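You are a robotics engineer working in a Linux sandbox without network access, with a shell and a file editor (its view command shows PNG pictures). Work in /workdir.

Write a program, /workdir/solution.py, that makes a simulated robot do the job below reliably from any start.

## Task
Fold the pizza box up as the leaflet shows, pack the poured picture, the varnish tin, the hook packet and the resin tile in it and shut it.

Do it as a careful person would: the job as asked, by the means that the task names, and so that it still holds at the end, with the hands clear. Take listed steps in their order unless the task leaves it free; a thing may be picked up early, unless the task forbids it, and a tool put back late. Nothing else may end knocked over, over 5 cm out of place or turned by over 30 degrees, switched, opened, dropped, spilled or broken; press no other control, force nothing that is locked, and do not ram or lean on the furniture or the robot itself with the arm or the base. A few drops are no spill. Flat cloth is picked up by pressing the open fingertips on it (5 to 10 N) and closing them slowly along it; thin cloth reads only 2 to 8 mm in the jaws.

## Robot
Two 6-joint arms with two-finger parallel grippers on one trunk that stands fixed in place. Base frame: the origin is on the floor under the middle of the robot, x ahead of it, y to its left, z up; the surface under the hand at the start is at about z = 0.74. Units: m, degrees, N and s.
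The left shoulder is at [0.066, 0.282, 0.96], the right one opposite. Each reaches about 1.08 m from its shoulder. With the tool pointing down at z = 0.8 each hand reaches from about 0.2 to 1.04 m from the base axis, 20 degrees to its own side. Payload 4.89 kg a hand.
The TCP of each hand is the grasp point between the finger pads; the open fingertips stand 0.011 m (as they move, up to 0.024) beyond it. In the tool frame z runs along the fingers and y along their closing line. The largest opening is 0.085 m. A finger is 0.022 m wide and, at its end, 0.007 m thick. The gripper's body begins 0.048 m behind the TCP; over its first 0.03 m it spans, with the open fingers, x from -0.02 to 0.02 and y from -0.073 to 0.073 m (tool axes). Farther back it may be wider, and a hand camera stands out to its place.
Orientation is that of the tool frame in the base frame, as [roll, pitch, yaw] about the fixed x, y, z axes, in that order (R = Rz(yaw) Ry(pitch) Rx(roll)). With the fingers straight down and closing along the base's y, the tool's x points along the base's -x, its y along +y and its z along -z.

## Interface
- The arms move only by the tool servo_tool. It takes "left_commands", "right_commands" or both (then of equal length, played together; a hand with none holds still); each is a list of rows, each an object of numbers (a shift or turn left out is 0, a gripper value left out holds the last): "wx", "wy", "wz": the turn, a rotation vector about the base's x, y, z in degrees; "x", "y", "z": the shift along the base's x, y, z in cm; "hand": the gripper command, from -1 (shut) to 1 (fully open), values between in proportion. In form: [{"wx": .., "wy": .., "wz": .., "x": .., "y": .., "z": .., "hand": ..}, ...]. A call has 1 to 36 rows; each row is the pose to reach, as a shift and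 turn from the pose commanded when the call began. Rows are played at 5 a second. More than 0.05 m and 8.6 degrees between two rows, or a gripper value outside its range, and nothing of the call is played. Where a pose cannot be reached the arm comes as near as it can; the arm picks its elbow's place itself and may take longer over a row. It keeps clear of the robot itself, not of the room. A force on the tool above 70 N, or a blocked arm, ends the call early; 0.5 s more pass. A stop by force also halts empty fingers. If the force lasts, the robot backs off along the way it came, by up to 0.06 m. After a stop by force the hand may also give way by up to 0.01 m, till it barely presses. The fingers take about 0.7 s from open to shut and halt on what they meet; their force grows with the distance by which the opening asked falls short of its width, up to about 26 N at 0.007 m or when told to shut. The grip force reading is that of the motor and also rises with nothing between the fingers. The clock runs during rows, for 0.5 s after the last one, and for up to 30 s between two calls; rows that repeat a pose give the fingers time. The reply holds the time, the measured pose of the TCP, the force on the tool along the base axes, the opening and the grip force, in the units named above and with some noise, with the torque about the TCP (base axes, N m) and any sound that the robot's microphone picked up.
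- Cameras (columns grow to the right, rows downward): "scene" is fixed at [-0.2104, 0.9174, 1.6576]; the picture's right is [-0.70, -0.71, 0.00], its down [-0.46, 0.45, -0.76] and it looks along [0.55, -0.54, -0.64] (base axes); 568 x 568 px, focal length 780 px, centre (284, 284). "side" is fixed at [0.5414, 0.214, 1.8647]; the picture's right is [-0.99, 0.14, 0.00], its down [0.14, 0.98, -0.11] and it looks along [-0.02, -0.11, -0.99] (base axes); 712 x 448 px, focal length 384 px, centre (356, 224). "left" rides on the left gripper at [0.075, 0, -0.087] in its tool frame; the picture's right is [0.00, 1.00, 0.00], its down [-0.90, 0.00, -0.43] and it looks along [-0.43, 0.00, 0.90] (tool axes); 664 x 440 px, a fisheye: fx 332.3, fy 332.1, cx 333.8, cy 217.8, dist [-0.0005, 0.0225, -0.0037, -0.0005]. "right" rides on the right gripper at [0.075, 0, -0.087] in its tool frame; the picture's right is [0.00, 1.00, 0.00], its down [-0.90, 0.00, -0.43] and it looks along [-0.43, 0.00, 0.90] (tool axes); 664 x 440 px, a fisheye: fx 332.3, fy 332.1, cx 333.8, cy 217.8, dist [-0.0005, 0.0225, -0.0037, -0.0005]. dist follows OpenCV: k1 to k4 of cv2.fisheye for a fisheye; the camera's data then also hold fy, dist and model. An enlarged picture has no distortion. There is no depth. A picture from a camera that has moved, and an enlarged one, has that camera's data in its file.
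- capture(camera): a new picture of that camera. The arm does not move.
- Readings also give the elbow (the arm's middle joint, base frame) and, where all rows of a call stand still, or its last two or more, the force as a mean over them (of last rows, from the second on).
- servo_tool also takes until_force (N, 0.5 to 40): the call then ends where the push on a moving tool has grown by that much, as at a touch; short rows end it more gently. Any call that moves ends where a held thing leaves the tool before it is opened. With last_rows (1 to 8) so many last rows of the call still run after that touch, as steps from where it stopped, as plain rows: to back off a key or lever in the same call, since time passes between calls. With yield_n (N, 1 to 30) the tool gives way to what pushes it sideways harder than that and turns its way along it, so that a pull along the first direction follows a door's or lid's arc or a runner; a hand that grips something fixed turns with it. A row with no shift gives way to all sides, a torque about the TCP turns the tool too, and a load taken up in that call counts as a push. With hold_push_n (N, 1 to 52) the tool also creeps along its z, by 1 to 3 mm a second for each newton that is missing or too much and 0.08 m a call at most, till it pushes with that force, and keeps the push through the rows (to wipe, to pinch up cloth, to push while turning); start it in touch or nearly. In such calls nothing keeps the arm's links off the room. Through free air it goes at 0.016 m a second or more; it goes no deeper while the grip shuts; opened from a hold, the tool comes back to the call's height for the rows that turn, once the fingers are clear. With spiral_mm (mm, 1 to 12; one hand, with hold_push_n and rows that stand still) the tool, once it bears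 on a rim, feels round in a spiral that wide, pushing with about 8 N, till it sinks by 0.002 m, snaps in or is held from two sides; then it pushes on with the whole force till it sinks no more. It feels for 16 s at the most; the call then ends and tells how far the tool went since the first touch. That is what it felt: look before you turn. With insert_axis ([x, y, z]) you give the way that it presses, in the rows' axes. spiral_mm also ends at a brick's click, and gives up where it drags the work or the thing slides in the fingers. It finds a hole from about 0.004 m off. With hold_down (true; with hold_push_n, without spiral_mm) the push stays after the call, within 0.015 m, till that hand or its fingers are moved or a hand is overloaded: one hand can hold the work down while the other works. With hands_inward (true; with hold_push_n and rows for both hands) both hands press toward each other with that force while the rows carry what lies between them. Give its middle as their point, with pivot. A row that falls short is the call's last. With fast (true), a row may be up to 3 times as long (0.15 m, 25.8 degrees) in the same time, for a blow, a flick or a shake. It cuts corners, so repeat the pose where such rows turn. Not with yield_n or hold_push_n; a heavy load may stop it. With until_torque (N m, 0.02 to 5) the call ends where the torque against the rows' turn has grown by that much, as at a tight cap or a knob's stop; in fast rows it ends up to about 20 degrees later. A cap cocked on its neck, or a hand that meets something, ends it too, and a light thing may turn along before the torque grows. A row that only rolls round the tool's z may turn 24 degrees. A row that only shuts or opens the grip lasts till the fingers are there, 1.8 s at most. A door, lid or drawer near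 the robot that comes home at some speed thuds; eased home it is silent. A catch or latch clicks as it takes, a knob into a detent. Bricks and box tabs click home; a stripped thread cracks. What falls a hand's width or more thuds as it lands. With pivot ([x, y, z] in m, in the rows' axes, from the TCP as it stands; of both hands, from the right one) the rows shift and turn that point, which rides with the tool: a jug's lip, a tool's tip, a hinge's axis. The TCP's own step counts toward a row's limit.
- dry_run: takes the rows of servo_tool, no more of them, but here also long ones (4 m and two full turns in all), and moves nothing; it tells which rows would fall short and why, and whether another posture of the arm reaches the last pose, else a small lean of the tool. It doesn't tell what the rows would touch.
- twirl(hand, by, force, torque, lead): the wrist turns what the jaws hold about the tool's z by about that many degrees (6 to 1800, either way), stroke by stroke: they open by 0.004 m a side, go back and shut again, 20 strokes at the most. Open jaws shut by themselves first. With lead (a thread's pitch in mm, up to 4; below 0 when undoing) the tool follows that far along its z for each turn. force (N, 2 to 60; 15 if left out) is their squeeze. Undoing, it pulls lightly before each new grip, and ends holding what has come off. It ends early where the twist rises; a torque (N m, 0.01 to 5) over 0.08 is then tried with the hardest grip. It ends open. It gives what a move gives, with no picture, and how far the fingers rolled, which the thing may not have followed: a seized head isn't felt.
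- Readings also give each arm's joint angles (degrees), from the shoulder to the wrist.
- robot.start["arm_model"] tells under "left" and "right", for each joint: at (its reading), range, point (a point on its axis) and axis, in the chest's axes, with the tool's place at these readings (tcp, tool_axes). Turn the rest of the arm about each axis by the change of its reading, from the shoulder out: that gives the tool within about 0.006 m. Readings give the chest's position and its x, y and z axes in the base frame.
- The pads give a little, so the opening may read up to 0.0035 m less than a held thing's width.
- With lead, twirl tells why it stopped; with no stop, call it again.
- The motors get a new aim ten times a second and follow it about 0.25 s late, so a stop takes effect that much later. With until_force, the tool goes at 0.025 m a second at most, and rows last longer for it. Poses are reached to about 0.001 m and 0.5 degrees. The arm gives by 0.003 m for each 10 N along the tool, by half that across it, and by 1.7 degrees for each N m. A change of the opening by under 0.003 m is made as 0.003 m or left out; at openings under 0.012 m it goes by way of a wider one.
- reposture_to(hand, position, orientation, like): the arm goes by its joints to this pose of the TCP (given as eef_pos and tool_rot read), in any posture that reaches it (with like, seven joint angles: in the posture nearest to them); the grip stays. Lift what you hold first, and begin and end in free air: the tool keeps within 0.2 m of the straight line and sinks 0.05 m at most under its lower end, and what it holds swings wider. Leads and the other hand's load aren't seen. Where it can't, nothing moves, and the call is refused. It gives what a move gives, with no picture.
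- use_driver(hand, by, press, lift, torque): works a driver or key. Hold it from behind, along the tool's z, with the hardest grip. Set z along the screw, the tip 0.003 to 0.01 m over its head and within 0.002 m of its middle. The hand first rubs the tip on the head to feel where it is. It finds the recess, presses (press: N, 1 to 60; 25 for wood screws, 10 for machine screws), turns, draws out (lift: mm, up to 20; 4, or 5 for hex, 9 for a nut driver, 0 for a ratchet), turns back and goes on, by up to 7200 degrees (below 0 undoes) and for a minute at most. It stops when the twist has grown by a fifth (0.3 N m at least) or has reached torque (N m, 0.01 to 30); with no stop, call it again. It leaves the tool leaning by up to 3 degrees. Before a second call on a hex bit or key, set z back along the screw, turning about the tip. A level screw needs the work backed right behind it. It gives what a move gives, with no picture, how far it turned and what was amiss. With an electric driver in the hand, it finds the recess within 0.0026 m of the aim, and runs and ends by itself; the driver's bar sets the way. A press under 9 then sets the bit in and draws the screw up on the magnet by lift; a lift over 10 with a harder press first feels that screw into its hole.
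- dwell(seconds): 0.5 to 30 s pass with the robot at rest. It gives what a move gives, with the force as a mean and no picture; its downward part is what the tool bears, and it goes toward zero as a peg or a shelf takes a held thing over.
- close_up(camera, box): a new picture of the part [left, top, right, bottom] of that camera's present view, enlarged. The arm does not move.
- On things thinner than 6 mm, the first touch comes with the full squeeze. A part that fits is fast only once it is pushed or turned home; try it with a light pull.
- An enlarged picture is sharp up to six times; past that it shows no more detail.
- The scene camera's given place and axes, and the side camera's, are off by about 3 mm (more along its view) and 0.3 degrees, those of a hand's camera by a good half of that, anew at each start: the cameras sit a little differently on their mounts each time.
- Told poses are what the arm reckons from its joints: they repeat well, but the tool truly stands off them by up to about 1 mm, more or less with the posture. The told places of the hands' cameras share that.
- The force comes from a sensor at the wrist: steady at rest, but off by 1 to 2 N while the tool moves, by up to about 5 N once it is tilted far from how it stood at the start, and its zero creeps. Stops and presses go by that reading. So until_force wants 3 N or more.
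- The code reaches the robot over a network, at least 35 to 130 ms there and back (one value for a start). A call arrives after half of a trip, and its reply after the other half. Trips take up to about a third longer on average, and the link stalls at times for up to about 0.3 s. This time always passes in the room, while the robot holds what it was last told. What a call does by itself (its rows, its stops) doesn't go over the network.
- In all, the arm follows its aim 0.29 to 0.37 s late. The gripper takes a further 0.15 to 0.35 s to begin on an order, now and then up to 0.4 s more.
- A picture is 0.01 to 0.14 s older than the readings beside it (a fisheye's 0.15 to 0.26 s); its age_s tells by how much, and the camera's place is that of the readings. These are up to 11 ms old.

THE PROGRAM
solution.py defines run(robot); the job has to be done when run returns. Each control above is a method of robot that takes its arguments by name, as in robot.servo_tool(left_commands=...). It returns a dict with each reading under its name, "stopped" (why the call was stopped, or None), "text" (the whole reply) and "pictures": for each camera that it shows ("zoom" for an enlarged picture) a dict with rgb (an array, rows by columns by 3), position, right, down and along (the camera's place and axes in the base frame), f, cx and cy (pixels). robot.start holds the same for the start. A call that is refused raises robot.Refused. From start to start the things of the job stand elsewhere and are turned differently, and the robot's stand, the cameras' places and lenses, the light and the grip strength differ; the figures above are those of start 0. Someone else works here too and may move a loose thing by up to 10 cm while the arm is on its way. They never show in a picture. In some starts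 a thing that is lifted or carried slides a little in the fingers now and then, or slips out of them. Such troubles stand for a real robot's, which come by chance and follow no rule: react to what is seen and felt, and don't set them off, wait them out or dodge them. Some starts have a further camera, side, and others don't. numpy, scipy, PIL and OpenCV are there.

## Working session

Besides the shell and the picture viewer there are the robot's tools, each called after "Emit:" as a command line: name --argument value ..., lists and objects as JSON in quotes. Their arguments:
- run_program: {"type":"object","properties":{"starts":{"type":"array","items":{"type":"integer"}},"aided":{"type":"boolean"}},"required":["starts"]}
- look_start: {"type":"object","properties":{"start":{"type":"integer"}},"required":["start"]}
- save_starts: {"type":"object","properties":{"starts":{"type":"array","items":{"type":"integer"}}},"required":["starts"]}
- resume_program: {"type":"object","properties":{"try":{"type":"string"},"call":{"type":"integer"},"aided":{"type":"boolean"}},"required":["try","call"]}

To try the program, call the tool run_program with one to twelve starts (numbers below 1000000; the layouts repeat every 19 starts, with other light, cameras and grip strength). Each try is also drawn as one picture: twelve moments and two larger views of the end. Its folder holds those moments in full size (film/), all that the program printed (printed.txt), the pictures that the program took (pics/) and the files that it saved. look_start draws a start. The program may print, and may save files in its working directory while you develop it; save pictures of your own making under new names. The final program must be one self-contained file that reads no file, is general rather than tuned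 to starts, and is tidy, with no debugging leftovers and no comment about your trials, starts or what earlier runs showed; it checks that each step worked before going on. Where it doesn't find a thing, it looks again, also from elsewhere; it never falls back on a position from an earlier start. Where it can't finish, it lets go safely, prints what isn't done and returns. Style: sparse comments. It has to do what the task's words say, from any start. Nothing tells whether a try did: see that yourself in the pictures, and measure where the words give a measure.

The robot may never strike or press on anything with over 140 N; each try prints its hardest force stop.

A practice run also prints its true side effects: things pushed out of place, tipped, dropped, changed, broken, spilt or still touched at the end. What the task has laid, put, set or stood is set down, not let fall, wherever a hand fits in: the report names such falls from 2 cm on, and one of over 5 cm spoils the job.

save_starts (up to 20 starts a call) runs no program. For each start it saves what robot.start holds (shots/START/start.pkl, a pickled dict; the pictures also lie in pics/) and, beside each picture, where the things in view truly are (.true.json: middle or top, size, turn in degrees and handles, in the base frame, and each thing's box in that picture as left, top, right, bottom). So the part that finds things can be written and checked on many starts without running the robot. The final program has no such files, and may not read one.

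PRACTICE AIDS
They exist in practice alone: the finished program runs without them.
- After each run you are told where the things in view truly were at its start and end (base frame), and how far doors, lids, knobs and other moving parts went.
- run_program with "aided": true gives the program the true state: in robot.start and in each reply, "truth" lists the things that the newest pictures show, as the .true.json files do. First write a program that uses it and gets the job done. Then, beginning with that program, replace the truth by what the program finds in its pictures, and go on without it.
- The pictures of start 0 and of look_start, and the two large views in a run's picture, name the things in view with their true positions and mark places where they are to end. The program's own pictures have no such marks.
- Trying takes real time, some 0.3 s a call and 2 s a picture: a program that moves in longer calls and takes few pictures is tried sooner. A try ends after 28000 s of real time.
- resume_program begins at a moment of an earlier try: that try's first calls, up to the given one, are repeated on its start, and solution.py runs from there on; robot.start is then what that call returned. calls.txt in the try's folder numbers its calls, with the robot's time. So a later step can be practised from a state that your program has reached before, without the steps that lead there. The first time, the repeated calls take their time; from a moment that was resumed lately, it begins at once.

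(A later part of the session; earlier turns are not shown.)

```bash
cd /workdir && cat src/core.py src/bench.py
```

```text
"""Folds a pizza box, packs four things in it and shuts it."""
import re

import cv2
import numpy as np
from scipy.spatial.transform import Rotation as Rot

HANDS = ('left', 'right')
UP = np.array([0.0, 0.0, 1.0])
BACK = np.array([-1.0, 0.0, 0.0])
OPEN = 0.085
PAD = 0.0062
NAMES = {'picture': 'poured picture', 'tin': 'varnish tin', 'hooks': 'hook packet', 'tile': 'resin tile'}
SIZES = {'picture': (0.14, 0.05, 0.017), 'tin': (0.046, 0.046, 0.018), 'hooks': (0.06, 0.04, 0.018), 'tile': (0.042, 0.042, 0.016)}


class Failed(Exception):
    """A step cannot be done."""


class Snag(Exception):
    """A move was stopped or fell short."""


# Geometry

def unit(v):
    v = np.asarray(v, float)
    return v / np.linalg.norm(v)


def cosd(a):
    return np.cos(np.radians(a))


def sind(a):
    return np.sin(np.radians(a))


def heading(d):
    return np.degrees(np.arctan2(d[1], d[0]))


def level(a):
    return np.array([cosd(a), sind(a), 0.0])


def wrap(a, period=360):
    return (a + period / 2) % period - period / 2


def rot(axis, deg):
    return Rot.from_rotvec(unit(axis) * np.radians(deg)).as_matrix()


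def angle_between(Ra, Rb):
    return np.degrees(Rot.from_matrix(Rb @ Ra.T).magnitude())


def rectangle(p, yaw, length, width):
    a, b = level(yaw) * length / 2, level(yaw + 90) * width / 2
    return np.array([p + a + b, p + a - b, p - a - b, p - a + b])


def footprint(name, p, yaw, margin=0.0):
    return rectangle(p, yaw, SIZES[name][0] + 2 * margin, SIZES[name][1] + 2 * margin)


def overlap(a, b):
    return cv2.intersectConvexConvex(*(cv2.convexHull(np.float32(q[:, :2] * 1000)) for q in (a, b)))[0] > 0


class Frame:
    """The middle of the box's base, with v towards the lid and u away from the robot."""

    def __init__(self, o, yaw):
        self.o, self.yaw = np.array(o, float), yaw
        self.v = level(yaw)
        self.u = level(yaw + 90) * np.copysign(1, level(yaw + 90)[0])

    def at(self, u, v, z=0.0):
        return self.o + self.u * u + self.v * v + UP * z

    def local(self, p):
        return (np.asarray(p) - self.o) @ np.column_stack([self.u, self.v, UP])

    def toward(self, other, t):
        return Frame(self.o + (other.o - self.o) * t, self.yaw + wrap(other.yaw - self.yaw) * t)


# Moving the hands. A pose is a position, the tool's axes and an opening.

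def tool(z, x):
    """Tool axes with the fingers along z and the camera on the side of x."""
    z = unit(z)
    x = unit(np.asarray(x, float) - z * np.dot(x, z))
    return np.column_stack([x, np.cross(z, x), z])


def tip_length(g):
    return float(np.sqrt(0.05715**2 - (g / 2 - 0.0053)**2) - 0.0326)


def tips(point, cam, g, z=-UP):
    """Pose with the fingertips on both sides of point."""
    R = tool(z, cam)
    return point - R[:, 2] * tip_length(g), R, g


def pad(point, out, lean, cam, g):
    """Pose that puts the inner edge of the outer fingertip at point, leaning outward."""
    R = tool(-out * sind(lean) - UP * cosd(lean), cam)
    side = np.sign(R[:, 1] @ (out * cosd(lean) - UP * sind(lean)))
    return point - R @ [0, side * g / 2, tip_length(g)], R, g


def side_of(h):
    return 1 if h == 'left' else -1


def other(h):
    return 'right' if h == 'left' else 'left'


def inward(h, p):
    """Heading of the camera at which the wrist is in the middle of its range."""
    d = p[:2] - [0.06, 0.42 * side_of(h)]
    return heading(d) + side_of(h) * np.degrees(np.arcsin(0.133 / max(np.linalg.norm(d), 0.15))) + 180


class Arms:
    """Keeps the commanded poses, so that moves can be given in the base frame."""

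    def __init__(self, robot):
        self.robot, self.last, self.clicks = robot, robot.start, 0
        self.p, self.R, self.g = {}, {}, {h: min(self.width(h), OPEN) for h in HANDS}
        self.sync(*HANDS)

    def call(self, control, **arguments):
        self.last = getattr(self.robot, control)(**arguments)
        self.clicks += sum(line.count('click') for line in self.last['text'].split('\n') if line.startswith('heard'))
        return self.last

    def pos(self, h):
        return np.array(self.last[h + '_eef_pos'])

    def ori(self, h):
        return Rot.from_euler('xyz', self.last[h + '_tool_rot'], degrees=True).as_matrix()

    def force(self, h):
        return np.array(self.last[h + '_force'])

    def width(self, h):
        return self.last[h + '_grip_width']

    def sync(self, *hands):
        for h in hands:
            self.p[h], self.R[h] = self.pos(h), self.ori(h)

    def row(self, h, p, R, g):
        values = np.r_[(p - self.p[h]) * 100, Rot.from_matrix(R @ self.R[h].T).as_rotvec(degrees=True)]
        row = dict(zip(('x', 'y', 'z', 'wx', 'wy', 'wz'), values.tolist()))
        return row if g is None else dict(row, hand=float(np.clip(2 * g / OPEN - 1, -1, 1)))

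    def play(self, paths, carrying=False, slack=0.004, **options):
        """Play lists of poses, one for each hand and of one length. True if an expected touch ended them."""
        n, i = len(next(iter(paths.values()))), 0
        while i < n:
            j = min(i + 36, n)
            while j > i + 1 and any(angle_between(self.R[h], q[1]) > 170 for h in paths for q in paths[h][i:j]):
                j -= 1
            reply = self.call('servo_tool', **{h + '_commands': [self.row(h, *q) for q in paths[h][i:j]] for h in paths}, **options)
            for h, path in paths.items():
                self.p[h], self.R[h] = path[j - 1][:2]
                self.g[h] = next((q[2] for q in reversed(path[i:j]) if q[2] is not None), self.g[h])
            stop = reply['stopped']
            short = [h for h in paths if h + ' hand out of reach' in reply['text']]
            self.sync(*(paths if stop else short))
            if stop and 'as much as was asked' in stop:
                return True
            if stop and (carrying or 'left the tool' not in stop):
                raise Snag(stop)
            if stop:
                # Card that slides off a finger is reported as a loss: go on from there.
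                j = i + int(np.clip(int(re.search(r'row (\d+)|$', stop).group(1) or 36), 1, j - i))
                self.move({h: path[min(j, n - 1)] for h, path in paths.items()}, slack=slack, **options)
            elif any(np.linalg.norm(self.p[h] - paths[h][j - 1][0]) > slack for h in short):
                raise Snag('out of reach')
            i = j
        return False

    def move(self, ways, step=0.04, turn=8.0, rest=0, **options):
        """For each hand a pose or a list of poses to pass through; what is None or left out stays."""
        ways = {h: w if isinstance(w, list) else [w] for h, w in ways.items()}
        paths, at = {h: [] for h in ways}, {h: (self.p[h], self.R[h], self.g[h]) for h in ways}
        for k in range(max(len(w) for w in ways.values())):
            given = {h: (*w[min(k, len(w) - 1)], None, None, None)[:3] for h, w in ways.items()}
            to = {h: [old if new is None else new for old, new in zip(at[h], given[h])] for h in ways}
            n = max(max(np.linalg.norm(to[h][0] - at[h][0]) / step, angle_between(at[h][1], to[h][1]) / turn) for h in ways)
            n = max(1, int(np.ceil(n - 1e-6)))
            for h in ways:
                (p0, R0, g0), (p1, R1, g1) = at[h], to[h]
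                w = Rot.from_matrix(R1 @ R0.T).as_rotvec()
                paths[h] += [(p0 + (p1 - p0) * t, Rot.from_rotvec(w * t).as_matrix() @ R0, None if given[h][2] is None else g0 + (g1 - g0) * t)
                             for t in np.arange(1, n + 1) / n]
            at = to
        return self.play({h: path + path[-1:] * rest for h, path in paths.items()}, **options)

    def grip(self, h, g):
        self.play({h: [(self.p[h], self.R[h], g)]})

    def wait(self, seconds):
        self.call('dwell', seconds=seconds)


CLEAR = 0.52
OUTLINES = {name: around(panel[3], 0.01)[:, 0] for name, panel in PANELS.items()}


class Bench(Arms):
    """What is known of the table, the box and the things, and the moves that all steps share.

    F is the hand at the front wall's end of the box, L the hand at the lid's end."""

    def __init__(self, robot):
        super().__init__(robot)
        self.table, self.edge, self.box = 0.74, np.inf, None
        self.angles, self.items = {}, {}
        self.mounts = {h: np.zeros(6) for h in HANDS}

    u = property(lambda self: self.box.u)
    v = property(lambda self: self.box.v)
    F = property(lambda self: 'left' if self.v[1] < 0 else 'right')
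    L = property(lambda self: other(self.F))

    def at(self, u, v, z=0.0):
        return self.box.at(u, v, z)

    def own(self, h):
        return -self.v if h == self.F else self.v

    def card(self):
        """Points on the outlines of all panels."""
        if self.box is None:
            return np.zeros((0, 3))
        return np.concatenate([OUTLINES[name] @ R.T + o for name, (R, o) in placed(self.box, self.angles).items()])

    def height(self, a, b):
        """The top of the card near the line from a to b."""
        card, d = self.card(), (b - a)[:2]
        q = card[:, :2] - a[:2]
        t = np.clip(q @ d / max(d @ d, 1e-9), 0, 1)
        return card[np.linalg.norm(q - np.outer(t, d), axis=1) < 0.09, 2].max(initial=self.table)

    def way(self, h, pose, z):
        """Up, over and down, in front of the leaflet, with the camera swinging past the robot's side of the wrist."""
        R, points = self.R[h], np.array([self.p[h], self.p[h], pose[0], pose[0]])
        if np.linalg.norm((points[0] - points[3])[:2]) > 0.05 or angle_between(R, pose[1]) > 30:
            points[1:3, 0] = np.minimum(points[1:3, 0], self.edge + 0.28)
        top = max([self.table + z] + [self.height(a, b) + 0.05 for a, b in zip(points, points[1:])])
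        points[:, 2] = np.maximum(points[:, 2], top)
        a, b, c, d = points
        turns = [wrap(heading(r[:, 0]) - inward(h, q)) for q, r in ((b, R), (c, pose[1]))]
        half = tool(R[:, 2] + pose[1][:, 2], level(inward(h, (b + c) / 2) + np.mean(turns)))
        return [(a,), (b,), ((b + c) / 2, half), (c, *pose[1:]), (d,), pose]

    def go(self, poses, z=0.12, rest=1, slack=0.004):
        self.move({h: self.way(h, pose, z) for h, pose in poses.items()}, rest=rest, slack=1)
        astray = {h: pose for h, pose in poses.items() if np.linalg.norm(self.pos(h) - pose[0]) > 0.0012}
        if astray:
            self.sync(*astray)
            self.move(astray, rest=rest + 1, slack=slack)

    def rise(self, h, z=0.12, **options):
        if self.p[h][2] < self.table + z:
            self.move({h: (np.r_[self.p[h][:2], self.table + z],)}, **options)

    def release(self, h):
        """Lift a hand off what it presses on."""
        if self.pos(h)[2] < self.table + 0.11:
            self.sync(h)
            self.rise(h, rest=2, slack=1)
            self.sync(h)

    def back_off(self, *hands):
        for h in hands:
            self.sync(h)
            if self.g[h] < 0.03:
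                self.grip(h, 0.03)
            self.release(h)

    def park(self, h):
        pose = tips(np.array([self.edge + 0.12, 0.4 * side_of(h), self.table + 0.25]), BACK, OPEN)
        if np.linalg.norm(self.p[h] - pose[0]) > 0.01:
            self.go({h: pose}, slack=0.05)

    def until(self, done, act, failure):
        """Repeat an act, which is told how often it has been tried, till it has worked."""
        for attempt in range(4):
            if done():
                return
            try:
                act(attempt)
            except Snag:
                self.back_off(*HANDS)
        if not done():
            raise Failed(failure)

    # Looking

    def shots(self, *hands):
        poses = {h: (self.pos(h), self.ori(h), self.width(h)) for h in HANDS}
        shots = [Shot(h, self.robot.capture(camera=h)['pictures'][h], poses) for h in hands]
        for s in shots:
            s.mount(self.mounts[s.name])
        return shots

    def look(self, poses):
        self.go(poses, rest=2, slack=1)
        return self.shots(*HANDS)

    def overview(self, x, y=0.27, z=0.33):
        return self.look({h: tips(np.array([x, y * side_of(h), self.table + z]), BACK, OPEN) for h in HANDS})

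    def track(self, shots, moved=None):
        """Update the box from pictures; moved gives the lowest, likeliest and highest angle of the panels just worked on."""
        moved = moved or {}
        guess = {**self.angles, **{name: a[1] for name, a in moved.items()}}
        swings = {name: a[::2] for name, a in moved.items()}
        fit = fit_box(shots, self.box, guess, swings)
        if clarity(shots, *fit) < CLEAR:
            found = search_box(shots, self.box.o - 0.15, self.box.o + 0.15, self.table, guess, self.box.yaw + np.arange(-45, 46, 3))
            fit = fit_box(shots, found, guess, swings)
        if clarity(shots, *fit) < CLEAR:
            return False
        self.box, self.angles = fit
        return True

    def confirm(self, shots, angles, swings, name):
        """Take these angles over if the pictures bear them out, above all at the named panel."""
        fit = fit_box(shots, self.box, {**self.angles, **angles}, swings)
        shown = agreement(shots, *fit, [name])
        if clarity(shots, *fit) < CLEAR or shown.sum() < 0.8 * max(len(shown), 30):
            return False
        self.box, self.angles = fit
        return True

    def locate(self, shots, moved=None):
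        """Track the box, looking again from higher up if need be."""
        others = [(0.1, 0.17, 0.22), (0.18, 0.24, 0.3)]
        while not self.track(shots, moved):
            if not others:
                raise Failed('the box cannot be made out')
            for h in HANDS:
                self.release(h)
            x, y, z = others.pop(0)
            shots = self.overview(self.edge + x, y, z)

    def above(self, h, v, z=0.13, cam=None):
        return {h: tips(self.at(0, v, z), self.own(h) if cam is None else cam, OPEN)}

    def over_blank(self, turn=0):
        return self.look({h: tips(self.at(-0.015, v, 0.14), rot(UP, turn) @ -self.u, OPEN) for h, v in ((self.F, -0.06), (self.L, 0.24))})

    def others(self, name, margin=0.0):
        return [footprint(n, *q, margin) for n, q in self.items.items() if n != name]

    def find(self, name, shots=None):
        """Search the whole table for a thing, and check a doubtful find from nearer by."""
        shots = shots or self.overview(self.edge + 0.1) + self.overview(self.edge + 0.27)
        taken = self.others(name, 0.015)
        for _ in range(4):
            p, yaw, score = search_item(shots, name, (self.edge, -0.63), (self.edge + 0.55, 0.63), self.table, taken)
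            sure, h = score > 0.75, 'left' if p[1] > 0 else 'right'
            for cam in (BACK, level(90 * side_of(h))):
                if not sure:
                    q = np.array([min(p[0], self.edge + 0.24), p[1], self.table + 0.18])
                    self.go({h: (q, tool(p - q - UP * 0.15, cam), OPEN)}, z=0.18, rest=2, slack=1)
                    near = search_item(self.shots(h), name, p - 0.04, p + 0.04, self.table)
                    if near[2] > 0.6:
                        p, yaw, sure = *near[:2], True
            if sure:
                self.items[name] = (p, yaw)
                return
            taken.append(footprint(name, p, yaw))
        raise Failed(f'the {NAMES[name]} cannot be found')

    def see_item(self, h, name):
        """Update a thing from a close picture. It may lie on the table, in the box or on another thing."""
        shots, p = self.shots(h), self.items[name][0]
        floor = self.table + CARD * (np.abs(self.box.local(p)[:2]).max() < 0.095)
        for z in (floor, floor + 0.017):
            q, yaw, score = search_item(shots, name, p - 0.12, p + 0.12, z)
            q, yaw, shown = fit_item(shots[0], name, q, yaw)
            if score > 0.55 and shown > 0.45 and (z == floor or any(overlap(footprint(name, q, yaw), a) for a in self.others(name))):
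                self.items[name] = (q, yaw)
                return True
        return False

    def survey(self):
        shots = []
        for x in (0.5, 0.62, 0.4):
            shots += self.overview(x)
            edge = find_edge(shots, self.table)
            if edge is not None:
                break
        else:
            raise Failed("the table's edge cannot be found")
        self.edge = edge
        for x, y, z in ((0.27, 0.27, 0.33), (0.15, 0.15, 0.3), (0.2, 0.35, 0.4)):
            shots += self.overview(edge + x, y, z)
            found = search_box(shots, (edge, -0.35), (edge + 0.4, 0.35), self.table, {}, range(0, 360, 3))
            box, _ = fit_box(shots, found, {}, {})
            if clarity(shots, box, {}) > 0.42:
                break
        else:
            raise Failed('the box cannot be found')
        self.box, self.items = box, {}
        for name in ('picture', 'hooks', 'tile', 'tin'):
            self.find(name, shots)

    def calibrate(self):
        """Feel how high the table is, and learn from the flat blank how the cameras sit."""
        h, pose = self.F, lambda z: tips(self.at(0, 0, z), -self.u, 0.0)
        for _ in range(3):
            self.go({h: pose(0.025)})
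            if self.move({h: pose(-0.025)}, step=0.003, until_force=5):
                self.table = self.box.o[2] = self.pos(h)[2] - tip_length(0) - CARD + 0.0005
            self.release(h)
            shots = self.over_blank(-80) + self.over_blank(0) + self.over_blank(80)
            self.box, _ = refine(shots, slide(shots, self.box, {}, PANELS), {}, [], self.mounts)
            if min(clarity(shots[:2], self.box, {}), clarity(shots[-2:], self.box, {})) > CLEAR:
                return
            self.survey()
        raise Failed('the blank cannot be measured')
```

```bash
cd /workdir && cat src/see.py
```

```text
CARD = 0.003
ENDS = (-1, 1)


def mirrored(half):
    return list(half) + [(-u, v) for u, v in reversed(half)]


def blank():
    """The panels lying flat, by name: parent, a point of the crease, the way out from it, outline."""
    panels = {'base': (None, (0, 0), (0, 1), mirrored([(0.0915, -0.0965), (0.0915, 0.0965)]))}
    tabs = [(0.0883, -0.1513), (0.0853, -0.197), (0.068, -0.197), (0.065, -0.2), (0.035, -0.2), (0.032, -0.197)]
    for name, parent, half in (('front', 'base', [(0.092, -0.0965), (0.092, -0.1446)]),
                               ('top', 'front', [(0.0883, -0.1446), (0.0883, -0.1513)]), ('inner', 'top', tabs),
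                               ('back', 'base', [(0.091, 0.0965), (0.091, 0.1446)]),
                               ('lid', 'back', [(0.087, 0.1446), (0.087, 0.3277)]),
                               ('flap', 'lid', [(0.081, 0.3277), (0.0695, 0.367)])):
        panels[name] = (parent, (0, half[0][1]), (0, np.sign(half[0][1])), mirrored(half))
    wing = [(0.087, 0.151), (0.094, 0.1525), (0.102, 0.158), (0.112, 0.168), (0.12, 0.18), (0.126, 0.194), (0.126, 0.3055), (0.087, 0.3205)]
    for s in ENDS:
        turned = lambda outline: [(s * u, v) for u, v in outline]
        panels['side', s] = ('base', (s * 0.0915, 0), (s, 0), turned([(0.0915, -0.0932), (0.139, -0.0932), (0.139, 0.0932), (0.0915, 0.0932)]))
        for e, corner, end in ((-1, -0.134, -0.153), (1, 0.13, 0.148)):
            ear = [(0.094, e * 0.0932), (0.094, end), (0.1265, end), (0.137, corner), (0.137, e * 0.0932)]
            panels['ear', s, e] = (('side', s), (0, e * 0.0932), (0, e), turned(ear))
        panels['wing', s] = ('lid', (s * 0.087, 0), (s, 0), turned(wing))
    return panels


PANELS = blank()


def along(a, b, gap=0.005):
    """Points on the line from a to b, its direction and the normal to its right, for each point."""
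    a, b = np.array(a, float), np.array(b, float)
    n = max(1, int(np.linalg.norm(b - a) / gap))
    t = unit(b - a)
    return [((*(a + (b - a) * (i + 0.5) / n), 0), (*t, 0), (t[1], -t[0], 0)) for i in range(n)]


def around(outline, gap=0.005):
    """The same for a closed outline, with the normals pointing outward."""
    outline = list(outline)
    if cv2.contourArea(np.float32(outline), True) < 0:
        outline.reverse()
    return np.array([q for a, b in zip(outline, outline[1:] + outline[:1]) for q in along(a, b, gap)])


def cut_edges(name):
    q = around(PANELS[name][3])
    for child, (parent, point, way, _) in PANELS.items():
        if name in (child, parent):
            q = q[np.abs((q[:, 0, :2] - point) @ way) > 0.001]
    return q


CUTS = {name: cut_edges(name) for name in PANELS}
SLOTS = np.concatenate([around([(s * 0.032, -0.092), (s * 0.068, -0.092), (s * 0.068, -0.088), (s * 0.032, -0.088)], 0.0025) for s in ENDS])
CREST = np.array(along((-0.08, -0.1431), (0.08, -0.1431)) + along((0.08, -0.1528), (-0.08, -0.1528)))
COVER = around(mirrored([(0.088, 0.1436), (0.088, 0.3287)]))


def placed(box, angles):
    """Axes and origin of each panel's middle plane in the base frame."""
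    out = {None: (np.column_stack([box.u, box.v, UP]), box.at(0, 0, CARD / 2))}
    for name, (parent, point, way, _) in PANELS.items():
        (R, o), a = out[parent], angles.get(name, 0)
        d, point = np.array([*way, 0.0]), np.array([*point, 0.0])
        turn = np.eye(3) + (cosd(a) - 1) * (np.outer(d, d) + np.outer(UP, UP)) + sind(a) * (np.outer(UP, d) - np.outer(d, UP))
        out[name] = (R @ turn, o + R @ (point - turn @ point))
    del out[None]
    return out


def hull(p, R, g, own):
    """Balls that cover a gripper: their middles and radii."""
    y = g / 2
    balls = [(0, s * b, c, r) for s in ENDS for b, c, r in ((y + 0.004, tip_length(g) - 0.006, 0.014), (y + 0.008, -0.005, 0.017), (y + 0.016, -0.025, 0.02),
                                                            (0.6 * y + 0.026, -0.045, 0.022), (0.3 * y + 0.01, -0.05, 0.02), (0.04, -0.07, 0.024))]
    balls += [(0, 0, -0.095, 0.04)]
    if not own:
        balls += [(0.075, 0, -0.09, 0.04), (-0.04, 0, -0.09, 0.03)] + [(0, 0, -z, 0.055) for z in (0.13, 0.18, 0.23, 0.28)]
    balls = np.array(balls)
    return p + balls[:, :3] @ R.T, balls[:, 3]


class Shot:
    """A picture with its camera and the grippers that may be in its way."""

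    def __init__(self, name, cam, hands):
        self.name, self.told, self.rgb = name, cam, cam['rgb']
        self.mount(np.zeros(6))
        self.balls = [hull(*pose, h == name) for h, pose in hands.items()]
        rgb = self.rgb.astype(np.float32)
        self.light = cv2.GaussianBlur(np.log(rgb @ np.float32([0, 0.3, 0.7]) + 12), (0, 0), 0.8)
        self.colour = cv2.GaussianBlur(np.log(rgb + 20), (0, 0), 0.8)
        hue = self.colour[..., ::2] - self.colour[..., 1:2]
        self.exposed = (1.02 - cv2.GaussianBlur(np.float32(rgb[..., 1] > 246), (0, 0), 12))**2
        self.hue = hue - np.median(hue[rgb[..., 1] > np.median(rgb[..., 1]) * 0.8], 0)

    def mount(self, error):
        """Correct the camera's place by a shift and a turn in its own axes."""
        axes = np.column_stack([self.told[k] for k in ('right', 'down', 'along')])
        self.eye = np.asarray(self.told['position']) + axes @ error[:3]
        self.axes = axes @ Rot.from_rotvec(error[3:]).as_matrix()

    def project(self, P):
        cam = self.told
        x, y, z = np.moveaxis((P - self.eye) @ self.axes, -1, 0)
        if cam.get('model') == 'fisheye':
            r = np.maximum(np.hypot(x, y), 1e-9)
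            t = np.arctan2(r, z)
            s = np.where(t < 1.2, t * np.polyval(list(cam['dist'])[::-1] + [1], t * t) / r, 1e4)
        else:
            s = 1 / np.maximum(z, 1e-4)
        return np.stack([cam['cx'] - 0.5 + cam['f'] * x * s, cam['cy'] - 0.5 + cam.get('fy', cam['f']) * y * s], -1)

    def sees(self, P):
        q, (h, w) = self.project(P), self.rgb.shape[:2]
        ok = (q > 4).all(-1) & (q[..., 0] < w - 5) & (q[..., 1] < h - 5)
        ray = P - self.eye
        far = np.linalg.norm(ray, axis=-1)
        ray = ray / far[..., None]
        if self.told.get('model') == 'fisheye':
            ok &= ray @ self.axes[:, 2] > 0.47
        for middles, radii in self.balls:
            for c, r in zip(middles - self.eye, radii):
                t = ray @ c
                ok &= (c @ c - t * t > r * r) | (t < 0) | (t > far + r)
        return ok

    def sample(self, image, q):
        q = q.astype(np.float32)
        return cv2.remap(image, q[..., 0], q[..., 1], cv2.INTER_LINEAR, borderMode=cv2.BORDER_REPLICATE)

    def across(self, P, T, D):
        """Where edges lie in the picture, and their normals there, turned towards D."""
        q = self.project(P)
        t = self.project(P + T * 1e-4) - q
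        n = t[:, ::-1] * [1, -1] / np.maximum(np.linalg.norm(t, axis=1, keepdims=True), 1e-9)
        return q, n * np.sign(((self.project(P + D * 1e-4) - q) * n).sum(1, keepdims=True) + 1e-12)

    def contrast(self, q, n, signed, reach, colour=False):
        """The fall of light across each edge, in steps of half a pixel out to reach on both sides."""
        steps = np.arange(-reach - 0.5, reach + 0.6, 0.5)[:, None]
        line = q[:, None] + n[:, None] * steps
        beside = n[:, None, ::-1] * [1, -1]
        profile = np.mean([self.sample(self.colour if colour else self.light, line + beside * k) for k in (-3, -1.5, 0, 1.5, 3)], 0)
        fall = profile[:, :-2] - profile[:, 2:]
        if colour:
            return np.linalg.norm(fall, axis=-1)
        return np.where(signed[:, None], np.maximum(fall, 0), np.abs(fall))


def strength(contrast):
    return contrast**2 / (contrast**2 + 0.03**2)


def hidden(eye, P, places):
    """Which points lie behind a panel."""
    out = np.zeros(len(P), bool)
    for name, (R, o) in places.items():
        e, q = (eye - o) @ R, (P - o) @ R
        behind = q[:, 2] * np.sign(e[2]) < -CARD / 2 - 0.0008
        hit = e[:2] + (q[:, :2] - e[:2]) * (e[2] / np.where(behind, e[2] - q[:, 2], 1))[:, None]
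        rim = BOUNDS[name]
        out |= behind & (hit @ rim[:, 2, :2].T < (rim[:, 0] * rim[:, 2]).sum(1) + 0.002).all(1)
    return out


BOUNDS = {name: around(cv2.convexHull(np.float32(p[3]))[:, 0], 1) for name, p in PANELS.items()}


class Edges:
    """The box's edges that a picture should show, kept in their panels' own axes."""

    def __init__(self, shot, box, angles, names=PANELS):
        places, parts = placed(box, angles), []
        for name in names:
            R, o = places[name]
            eye = (shot.eye - o) @ R
            face = UP * np.sign(eye[2]) * CARD / 2
            p, t, m = CUTS[name].transpose(1, 0, 2)
            view = np.cross(eye - p, t)
            rim = (((eye - p) * m).sum(1) > 0.3 * np.linalg.norm(view, axis=1))
            dark = np.where(rim[:, None], -face * 1000, m)
            parts += [(name, p + face, t, dark, rim | (R[2, 2] > 0.95)), (name, (p - face)[rim], t[rim], -dark[rim], True)]
            if name == 'base' and angles.get('inner', 0) < 45:
                parts.append((name, SLOTS[:, 0] + face, SLOTS[:, 1], -SLOTS[:, 2], True))
            if name == 'top' and angles.get('inner', 0) > 45:
                parts.append((name, CREST[:, 0] + face, CREST[:, 1], -CREST[:, 2], False))
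            if name == 'lid' and eye[2] < 0 and angles.get('lid', 0) > 30:
                parts.append((name, COVER[:, 0] + face / 2, COVER[:, 1], COVER[:, 2], True))
        self.shot, self.names = shot, list(PANELS)
        self.panel = np.concatenate([np.full(len(q[1]), self.names.index(q[0])) for q in parts])
        self.local = np.concatenate([np.stack(q[1:4], 1) for q in parts])
        self.signed = np.concatenate([np.broadcast_to(q[4], len(q[1])) for q in parts])
        P, T, _ = self.world(places)
        ray = (P - shot.eye) / np.linalg.norm(P - shot.eye, axis=1, keepdims=True)
        keep = shot.sees(P) & ~hidden(shot.eye, P, places) & (np.abs((ray * T).sum(1)) < 0.9)
        self.panel, self.local, self.signed = self.panel[keep], self.local[keep], self.signed[keep]
        self.q, self.n = shot.across(*self.world(places))

    def world(self, places):
        R, o = (np.array([places[name][k] for name in self.names])[self.panel] for k in (0, 1))
        P, T, D = np.einsum('nij,nkj->kni', R, self.local)
        return P + o, T, D

    def shift(self, places):
        return ((self.shot.project(self.world(places)[0]) - self.q) * self.n).sum(1)

    def contrast(self, reach):
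        if not len(self.q):
            return np.zeros((0, int(4 * reach + 1)))
        return self.shot.contrast(self.q, self.n, self.signed, reach)


def peaks(contrast):
    """Offset in pixels and weight of the best edge on each profile."""
    i = np.clip(contrast.argmax(1), 1, contrast.shape[1] - 2)
    a, b, c = (contrast[np.arange(len(i)), i + k] for k in (-1, 0, 1))
    fine = np.clip((a - c) / np.minimum(2 * (a - 2 * b + c), -1e-9), -1, 1)
    return (i + fine - contrast.shape[1] // 2) / 2, strength(b) * (b >= np.maximum(a, c))


def solve(J, offset, weight, x, spread):
    """A robust step that explains the offsets, with x held near zero by its spread."""
    step = np.zeros(len(x))
    for scale in (3, 1.5, 1, 1):
        w = 0.2 * weight / (1 + ((offset - J @ step) / scale)**2)**2
        step = np.linalg.solve(J.T @ (J * w[:, None]) + np.diag(spread**-2.0), J.T @ (w * offset) - x / spread**2)
    return step


def nudged(box, x):
    return Frame(box.o + [x[0], x[1], 0], box.yaw + x[2])


def agreement(shots, box, angles, names=PANELS):
    """How clearly each expected edge shows."""
    return np.concatenate([strength(Edges(s, box, angles, names).contrast(1).max(1)) for s in shots])


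def clarity(shots, box, angles):
    """How well the edges along the box and those across it both agree with the pictures."""
    edges = [Edges(s, box, angles) for s in shots]
    shown = np.concatenate([strength(e.contrast(1).max(1)) for e in edges])
    lengthwise = np.concatenate([np.abs(e.world(placed(box, angles))[1] @ box.v) > 0.7 for e in edges])
    return min(shown[k].sum() / max(k.sum(), 30) for k in (lengthwise, ~lengthwise))


def slide(shots, box, angles, names):
    """The best place for the box within a finger's width or so."""
    grid = np.mgrid[-0.015:0.015:21j, -0.015:0.015:21j, -5:5:15j].reshape(3, -1).T
    score = -20 * (grid**2 @ [1e3, 1e3, 0.004])
    for s in shots:
        edges = Edges(s, box, angles, names)
        if len(edges.q):
            J = np.array([edges.shift(placed(nudged(box, d), angles)) / d.max() for d in np.diag([1e-3, 1e-3, 0.1])])
            table = cv2.dilate(strength(edges.contrast(45)), np.ones((1, 5)))
            table[:, [0, -1]] = 0
            score += table[np.arange(len(table)), np.clip(np.rint(grid @ J * 2) + 90, 0, 180).astype(int)].sum(1)
    return nudged(box, grid[score.argmax()])


def borne(name):
    """A panel and all that hang on it."""
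    return [name] + [n for child, p in PANELS.items() if p[0] == name for n in borne(child)]


def swing(shots, box, angles, name, low, high):
    """The angle at which a panel's edges show best."""
    tried = np.arange(low, high + 0.1, 1 if name in ('front', 'back', 'lid') else 2)
    return tried[np.argmax([(agreement(shots, box, {**angles, name: a}, borne(name)) - 0.4).sum() for a in tried])]


def refine(shots, box, angles, loose, mounts=None):
    """Fit the box's place and the loose angles; given mounts, fill in the hand cameras' errors too."""
    spread = np.array([0.02, 0.02, 5] + [3] * len(loose) + ([0.0012, 0.0012, 0.003] + [0.0025] * 3) * 2 * (mounts is not None))

    def state(x):
        if mounts is not None:
            mounts.update(zip(HANDS, x[-12:].reshape(2, 6)))
            for s in shots:
                s.mount(mounts[s.name])
        return nudged(box, x), {**angles, **{n: angles.get(n, 0) + d for n, d in zip(loose, x[3:])}}
    x = np.zeros(len(spread))
    for reach in (8, 5) * (mounts is not None) + (5, 3.5, 2.5, 2):
        now = state(x)
        edges = [Edges(s, *now) for s in shots]
        offset, weight = peaks(np.concatenate([e.contrast(reach) for e in edges]))
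        J = []
        for d in np.diag(spread * 0.01):
            places = placed(*state(x + d))
            J.append(np.concatenate([e.shift(places) for e in edges]) / d.max())
        x += solve(np.array(J).T, offset, weight, x, spread)
    return state(x)


class Plan:
    """The pictures laid out on a level plane, as a map with x down its rows."""

    def __init__(self, shots, low, high, border, z, cell):
        x, y = np.mgrid[low[0] - border:high[0] + border:cell, low[1] - border:high[1] + border:cell]
        self.points, self.cell = np.stack([x, y, np.full_like(x, z)], -1), cell
        self.inside = np.uint8((x > low[0]) & (x < high[0]) & (y > low[1]) & (y < high[1]))
        self.views = []
        for s in shots:
            seen = cv2.erode(np.float32(s.sees(self.points[::3, ::3])), np.ones((2, 2)))
            q = s.project(self.points)
            detail = np.float32(s.told['f'] / 330 / np.linalg.norm(self.points - s.eye, axis=-1))
            self.views.append((s, q, cv2.resize(seen, x.shape[::-1]) * s.sample(s.exposed, q) * detail**3))

    def mean(self, read):
        total = sum(seen for _, _, seen in self.views) + 1e-3
        return sum(read(s, q) * (seen / total)[..., None] for s, q, seen in self.views)

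    def edges(self, colour=False):
        """The direction in which the light falls, and the same without its sign."""
        def read(s, q):
            image = np.atleast_3d(cv2.GaussianBlur(s.sample(s.colour if colour else s.light, q), (0, 0), 0.7))
            g = -(np.gradient(image, axis=0) + 1j * np.gradient(image, axis=1))
            square = (g * g).sum(-1)
            g, square = g[..., 0] / np.sqrt(np.abs(square) + 0.03**2), square / (np.abs(square) + (0.06 if colour else 0.03)**2)
            return np.float32(np.stack([g.real, g.imag, square.real, square.imag], -1))
        return cv2.GaussianBlur(self.mean(read), (0, 0), 0.8)

    def match(self, field, points, values):
        """For every cell, the summed product of the values with the field at the points' offsets."""
        cells = np.rint(points / self.cell).astype(int)
        r = np.abs(cells).max(0)
        stamp = np.zeros((*(2 * r + 1), field.shape[2]), np.float32)
        np.add.at(stamp, tuple((cells + r).T), values)
        return cv2.matchTemplate(cv2.copyMakeBorder(field, r[0], r[0], r[1], r[1], cv2.BORDER_CONSTANT), stamp, cv2.TM_CCORR)


def edge_values(normals, signed):
    n = normals[:, 0] + 1j * normals[:, 1]
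    n /= np.abs(n)
    return np.column_stack([n.real * signed, n.imag * signed, (n * n).real * ~signed, (n * n).imag * ~signed])


def search_box(shots, low, high, table, angles, yaws):
    """The likeliest place of the box, from its level edges on the table and at the height of its walls."""
    levels = [(z, Plan(shots, low, high, 0.39, table + z, 0.003)) for z in (CARD, 0.048)]
    fields = [plan.edges() for _, plan in levels]
    best = (-np.inf, None)
    for yaw in yaws:
        parts = []
        for name, (R, o) in placed(Frame([0, 0, 0], yaw), angles).items():
            q = {'base': SLOTS * [[1], [1], [-1]], 'top': CREST}.get(name, CUTS[name])
            if len(q) and (name != 'base' or angles.get('inner', 0) < 45) and (name != 'top' or angles.get('inner', 0) > 45):
                P, T, M = (q @ R.T).transpose(1, 0, 2)
                flat = R[2, 2] > 0.95 and name != 'top'
                values = edge_values(M if flat else np.cross(T, UP) + 1e-9, np.full(len(q), flat))
                parts.append(np.column_stack([P + o, values])[np.abs(T[:, 2]) < 0.2])
        parts, score = np.concatenate(parts), 0
        for (z, plan), field in zip(levels, fields):
            on = parts[np.abs(parts[:, 2] - z) < 0.005]
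            if len(on):
                score = score + plan.match(field, on[:, :2], on[:, 3:])
        score = score * plan.inside
        if score.max() > best[0]:
            best = (score.max(), Frame([*plan.points.reshape(-1, 3)[score.argmax(), :2], table], yaw))
    return best[1]


def fit_box(shots, box, angles, swings):
    """Place and angles of the box near an estimate; swings gives a range for each panel that has been moved."""
    moved = {n for name in swings for n in borne(name)}
    box, angles = slide(shots, box, angles, [n for n in PANELS if n not in moved]), dict(angles)
    for name, (low, high) in swings.items():
        angles[name] = swing(shots, box, angles, name, low, high)
    locked = ('front', 'top', 'inner', ('side', -1), ('side', 1)) if angles.get('inner', 0) > 45 else ()
    return refine(shots, box, angles, [n for n in angles if n in swings or n not in locked])


ROUNDING = {'picture': 0.0013, 'tin': 0.0025, 'hooks': 0.0003, 'tile': 0.0015}


def ramp(x, low, high):
    return np.clip((x - low) / (high - low), 0, 1)


def tint(name, hue):
    """How well a hue (red and blue, each against green) suits a thing."""
    red, blue = hue[..., :1], hue[..., 1:]
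    orange = ramp(red, 0.03, 0.12) * ramp(-blue, 0.15, 0.35)
    return {'picture': 1.5 * ramp(red, 0.03, 0.12) * ramp(blue - 0.6 * red, 0.02, 0.12) + 0.6 * orange, 'tile': orange, 'hooks': ramp(-red, 0.1, 0.25) * ramp(-blue, -0.35, -0.2),
            'tin': ramp(-blue, 0.05, 0.25) * ramp(-red, -0.12, -0.04), 'tape': ramp(red, 0.1, 0.25) * ramp(blue, 0.05, 0.15)}[name]


def find_edge(shots, table):
    """How far ahead the table's front edge lies, by the pink tape along it."""
    plan = Plan(shots, (0.25, -0.55), (0.75, 0.55), 0, table, 0.002)
    tape = plan.mean(lambda s, q: tint('tape', s.sample(s.hue, q)))[..., 0].mean(1)
    i = tape.argmax()
    return plan.points[i + np.argmax(tape[i:] < tape[i] / 2), 0, 0] - 0.013 if tape[i] > 0.25 else None


def shape(name, grow=0.0):
    a, b = SIZES[name][0] / 2 + grow, SIZES[name][1] / 2 + grow
    return [tuple(level(t)[:2] * a) for t in range(0, 360, 10)] if name == 'tin' else [(a, b), (-a, b), (-a, -b), (a, -b)]


def shaped(name, p, yaw):
    return p + np.array(shape(name)) @ rot(UP, yaw).T[:2]


def search_item(shots, name, low, high, floor, taken=()):
    """The likeliest place, heading and score of a thing that lies flat, outside the taken areas."""
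    plan = Plan(shots, low, high, 0.08, floor + SIZES[name][2], 0.002)
    tinted = np.max([tint(name, s.sample(s.hue, q)) * (seen[..., None] > 0) for s, q, seen in plan.views], 0)
    field = np.dstack([plan.edges(True)[..., 2:], np.float32(tinted)])
    for area in taken:
        cv2.fillConvexPoly(plan.inside, cv2.convexHull(np.int32((area - plan.points[0, 0])[:, :2] / plan.cell)[:, ::-1]), 0)
    rim, ring = around(shape(name, -ROUNDING[name]), 0.002), around(shape(name, 0.012), 0.002)[:, 0]
    face = np.concatenate([around(shape(name, -d), 0.003)[:, 0] for d in (0.004, 0.009, 0.015)])
    paint = 2 * np.sign(face[:, 1]) if name == 'hooks' else np.ones(len(face))
    best = (-np.inf,)
    for yaw in range(0, {'tin': 1, 'tile': 90, 'picture': 180, 'hooks': 360}[name], 3 if name == 'picture' else 6):
        R = rot(UP, yaw).T
        values = np.zeros((len(rim) + len(face) + len(ring), 3))
        values[:len(rim), :2] = edge_values(rim[:, 2] @ R, np.zeros(len(rim), bool))[:, 2:] / len(rim)
        values[len(rim):, 2] = np.r_[paint * 0.4 / len(face), np.full(len(ring), -0.4 / len(ring))]
        score = plan.match(field, (np.concatenate([rim[:, 0], face, ring]) @ R)[:, :2], values) * plan.inside
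        if score.max() > best[0]:
            best = (score.max(), np.r_[plan.points.reshape(-1, 3)[score.argmax(), :2], floor], yaw)
    return best[1], best[2], best[0]


def fit_item(shot, name, p, yaw):
    """Place and heading of a thing from the rim of its top, and how much of that rim shows."""
    rim = around(shape(name, -ROUNDING[name]), 0.003)
    spread, x = np.array([0.01, 0.01, 0.01 if name == 'tin' else 10]), np.zeros(3)

    def world(x):
        P, T, M = (rim @ rot(UP, yaw + x[2]).T).transpose(1, 0, 2)
        return np.array([P + p + [x[0], x[1], SIZES[name][2]], T, M])
    for reach in (7, 4, 2.5, 2):
        keep = shot.sees(world(x)[0])
        if keep.sum() < 12:
            return p, yaw, 0
        q, n = shot.across(*world(x)[:, keep])
        offset, weight = peaks(shot.contrast(q, n, None, reach, True))
        J = np.array([((shot.project(world(x + d)[0, keep]) - q) * n).sum(1) / d.max() for d in np.diag(spread * 0.01)])
        x += solve(J.T, offset, weight, x, spread)
    return p + [x[0], x[1], 0], yaw + x[2], (weight * (np.abs(offset) < 1.5)).sum() / max(keep.sum(), 0.7 * len(rim))
```

```bash
cd /workdir && cat src/log.py; cat L; cat ds.py; ls runs | tail -12
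```

```text
import pickle, sys, traceback
TRUTH = {}


def log(*a):
    with open('log.txt', 'a') as f:
        print(*a, file=f)


def fmt(v, k=1, d=0):
    return '[' + ' '.join(f'{x * k:.{d}f}' for x in v) + ']'


def truth(r):
    return {t['name'].replace('pizza box ', ''): t for t in r.get('truth') or []}


def nm(n):
    return n if isinstance(n, str) else n[0][0] + ''.join('+' if k > 0 else '-' for k in n[1:])


def true_angles(T, box):
    a = {}
    for n, t in T.items():
        if 'now' in t:
            s = int(np.sign(box.local(t['centre'])[0]))
            k = {'front wall': 'front', 'wall top': 'top', 'inner wall': 'inner', 'back wall': 'back', 'lid': 'lid', 'lid flap': 'flap'}.get(n)
            a[k or (('side', s) if 'side' in n else ('wing', s) if 'wing' in n else ('ear', s, -1 if 'front' in n else 1))] = t['now']
    return a


def callers():
    f, out = sys._getframe(2), []
    while f and f.f_code.co_name != 'run':
        n = f.f_code.co_name
        if n not in ('play', 'move', 'call', '<lambda>', 'until', 'attempt', 'wrapped', '<listcomp>', 'dev_call'):
            out.append(n)
        f = f.f_back
    return '<'.join(out[:2])


def box_err(self, T):
    b = T.get('pizza box')
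    return '' if b is None or self.box is None else f" box{fmt(self.box.local(b['centre'])[:2], 1000, 1)}y{wrap(b['yaw'] + 90 - self.box.yaw):.0f}" + (f"t{b['tilt']}" if b['tilt'] else '')


_call, SEEN = Arms.call, {}


def dev_call(self, control, **arguments):
    r = _call(self, control, **arguments)
    self.n = getattr(self, 'n', 0) + 1
    T, s = truth(r), ''
    if self.box is not None:
        B = np.column_stack([self.u, self.v, UP])
        s = ' '.join(f"{'F' if h == self.F else 'L'}{fmt(self.box.local(self.pos(h)), 1000)}f{fmt(B.T @ self.force(h))}w{self.width(h) * 1000:.0f}" for h in (self.F, self.L)
                     if h + '_commands' in arguments or np.linalg.norm(self.force(h)) > 8)
        now = true_angles(T, self.box)
        s += ''.join(f' {nm(k)}={a:.0f}' for k, a in now.items() if abs(a - SEEN.get(k, 0)) > 1.5)
        SEEN.update({k: a for k, a in now.items() if abs(a - SEEN.get(k, 0)) > 1.5})
    extra = [l[:110] for l in r['text'].split('\n') if (':' not in l or any(k in l for k in ('sound', 'reach', 'stop', 'click', 'short', 'heard'))) and 'so far' not in l and 'as much as was asked' not in l and l.strip()]
    log(f"{r.get('clock'):.0f} {callers()} {s}{box_err(self, T)}", '!!' + str(extra) if extra else '')
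    return r


Arms.call = dev_call


class Spy:
    def __init__(self, robot):
        self._robot = robot

    def __getattr__(self, k):
        return getattr(self._robot, k)

    def capture(self, camera):
        r = self._robot.capture(camera=camera)
        TRUTH.update(truth(r))
        return r


_shots = Bench.shots


def dev_shots(self, *hands):
    TRUTH.clear()
    shots = _shots(self, *hands)
    with open('data.pkl', 'ab') as f:
        for s in shots:
            c = dict(s.told, rgb=cv2.imencode('.png', s.rgb)[1])
            pickle.dump(dict(tag=callers(), hand=s.name, cam=c, clock=self.last.get('clock'), p={k: self.pos(k) for k in HANDS}, R={k: self.ori(k) for k in HANDS},
                             g={k: self.width(k) for k in HANDS}, truth=dict(TRUTH), mount=self.mounts[s.name].copy(), angles=dict(self.angles), items=dict(self.items),
                             box=self.box and (self.box.o.copy(), self.box.yaw)), f)
    return shots


Bench.shots = dev_shots


def spy(cls, name, report):
    inner = getattr(cls, name)

    def wrapped(self, *a, **k):
        before = self.box
        r = inner(self, *a, **k)
        log('   ', name, report(self, r, before, *a, **k))
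        return r
    setattr(cls, name, wrapped)


def report_box(self, r, before, shots, *a):
    true = true_angles(TRUTH, self.box)
    names = [n for m in a if isinstance(m, dict) for n in m]
    names = list(dict.fromkeys(names + [n for n in true if abs(true[n] - self.angles.get(n, 0)) > 5]))
    return (f"{'ok' if r else '!!NO'} c{clarity(shots, self.box, self.angles):.2f} moved{fmt(before.local(self.box.o)[:2], 1000)}y{wrap(self.box.yaw - before.yaw):.1f}{box_err(self, TRUTH)} "
            + ' '.join(f"{nm(n)}={self.angles.get(n, 0):.0f}" + (f"/{true[n]:.0f}" if n in true else '') for n in names))


def report_item(self, name):
    p, yaw = self.items[name]
    t = TRUTH.get(NAMES[name])
    return f"{name} {fmt(self.box.local(p), 1000)} y{wrap(yaw - self.box.yaw):.0f}" + ('' if not t else f" err{fmt((p - t['centre'])[:2], 1000)} tilt{t['tilt']}")


spy(Bench, 'track', report_box)
spy(Bench, 'confirm', report_box)
spy(Bench, 'see_item', lambda self, r, b, h, name: ('ok ' if r else '!!NO ') + report_item(self, name))
spy(Bench, 'find', lambda self, r, b, name, shots=None: report_item(self, name))
spy(Bench, 'calibrate', lambda self, r, b: f'edge {self.edge:.3f} table {self.table:.4f} ' + ' '.join(fmt(m, 1000, 1) for m in self.mounts.values()) + box_err(self, TRUTH))
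_snag = Snag.__init__
Snag.__init__ = lambda self, *a: (log('    !!SNAG', callers(), str(a)[:100]), _snag(self, *a))[1]


def staged(name):
    inner = getattr(Job, name)

    def wrapped(self):
        log('==', name)
        if name == globals().get('STOP'):
            raise Failed('dev stop')
        return inner(self)
    setattr(Job, name, wrapped)


for _n in ('survey', 'calibrate', 'lay_out', 'fold_sides', 'fold_ears', 'fold_front', 'crease_lid', 'raise_lid', 'pack', 'shut'):
    staged(_n)
_run = run


def run(robot):
    try:
        _run(Spy(robot))
    except Exception:
        log('!!' + traceback.format_exc())
        print(traceback.format_exc()[-600:])
#!/bin/bash
# L [start] [from-stage] [to-stage] [run]: log of the newest run
r=${4:-$(ls /workdir/runs | tail -1 | cut -c1-3)}
for d in /workdir/runs/${r}_start${1:-*}; do echo "#### $d"; sed -n "/== ${2:-survey}/,/== ${3:-XXX}/p" $d/log.txt | cut -c1-${W:-200}; done
import pickle,cv2,glob,numpy as np
def load(run,decode=True):
    out=[]
    with open(run+'/data.pkl','rb') as f:
        while True:
            try: d=pickle.load(f)
            except EOFError: break
            out+= d if isinstance(d,list) else [d]
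    for e in out:
        if decode: e['cam']['rgb']=cv2.imdecode(e['cam']['rgb'],cv2.IMREAD_COLOR)
        if isinstance(e['truth'],list): e['truth']={t['name'].replace('pizza box ',''):t for t in e['truth']}
    return out
def save(im,name='m.jpg'): cv2.imwrite('/workdir/v/'+name,np.ascontiguousarray(im[...,::-1]),[cv2.IMWRITE_JPEG_QUALITY,88])
def grid(ims,cols,w=498,labels=None):
    ims=[cv2.resize(i,(w,int(round(i.shape[0]*w/i.shape[1]))),interpolation=cv2.INTER_AREA) for i in ims]
    for i,l in zip(ims,labels or []): cv2.putText(i,str(l),(5,18),0,0.55,(255,0,0),2)
    ims+=[ims[0]*0]*(-len(ims)%cols)
    return np.vstack([np.hstack(ims[i:i+cols]) for i in range(0,len(ims),cols)])
035_start34
035_start8
036_start19
036_start42
037_start19
038_start19
039_start20
039_start22
039_start40
039_start47
039_start48
039_start51
```

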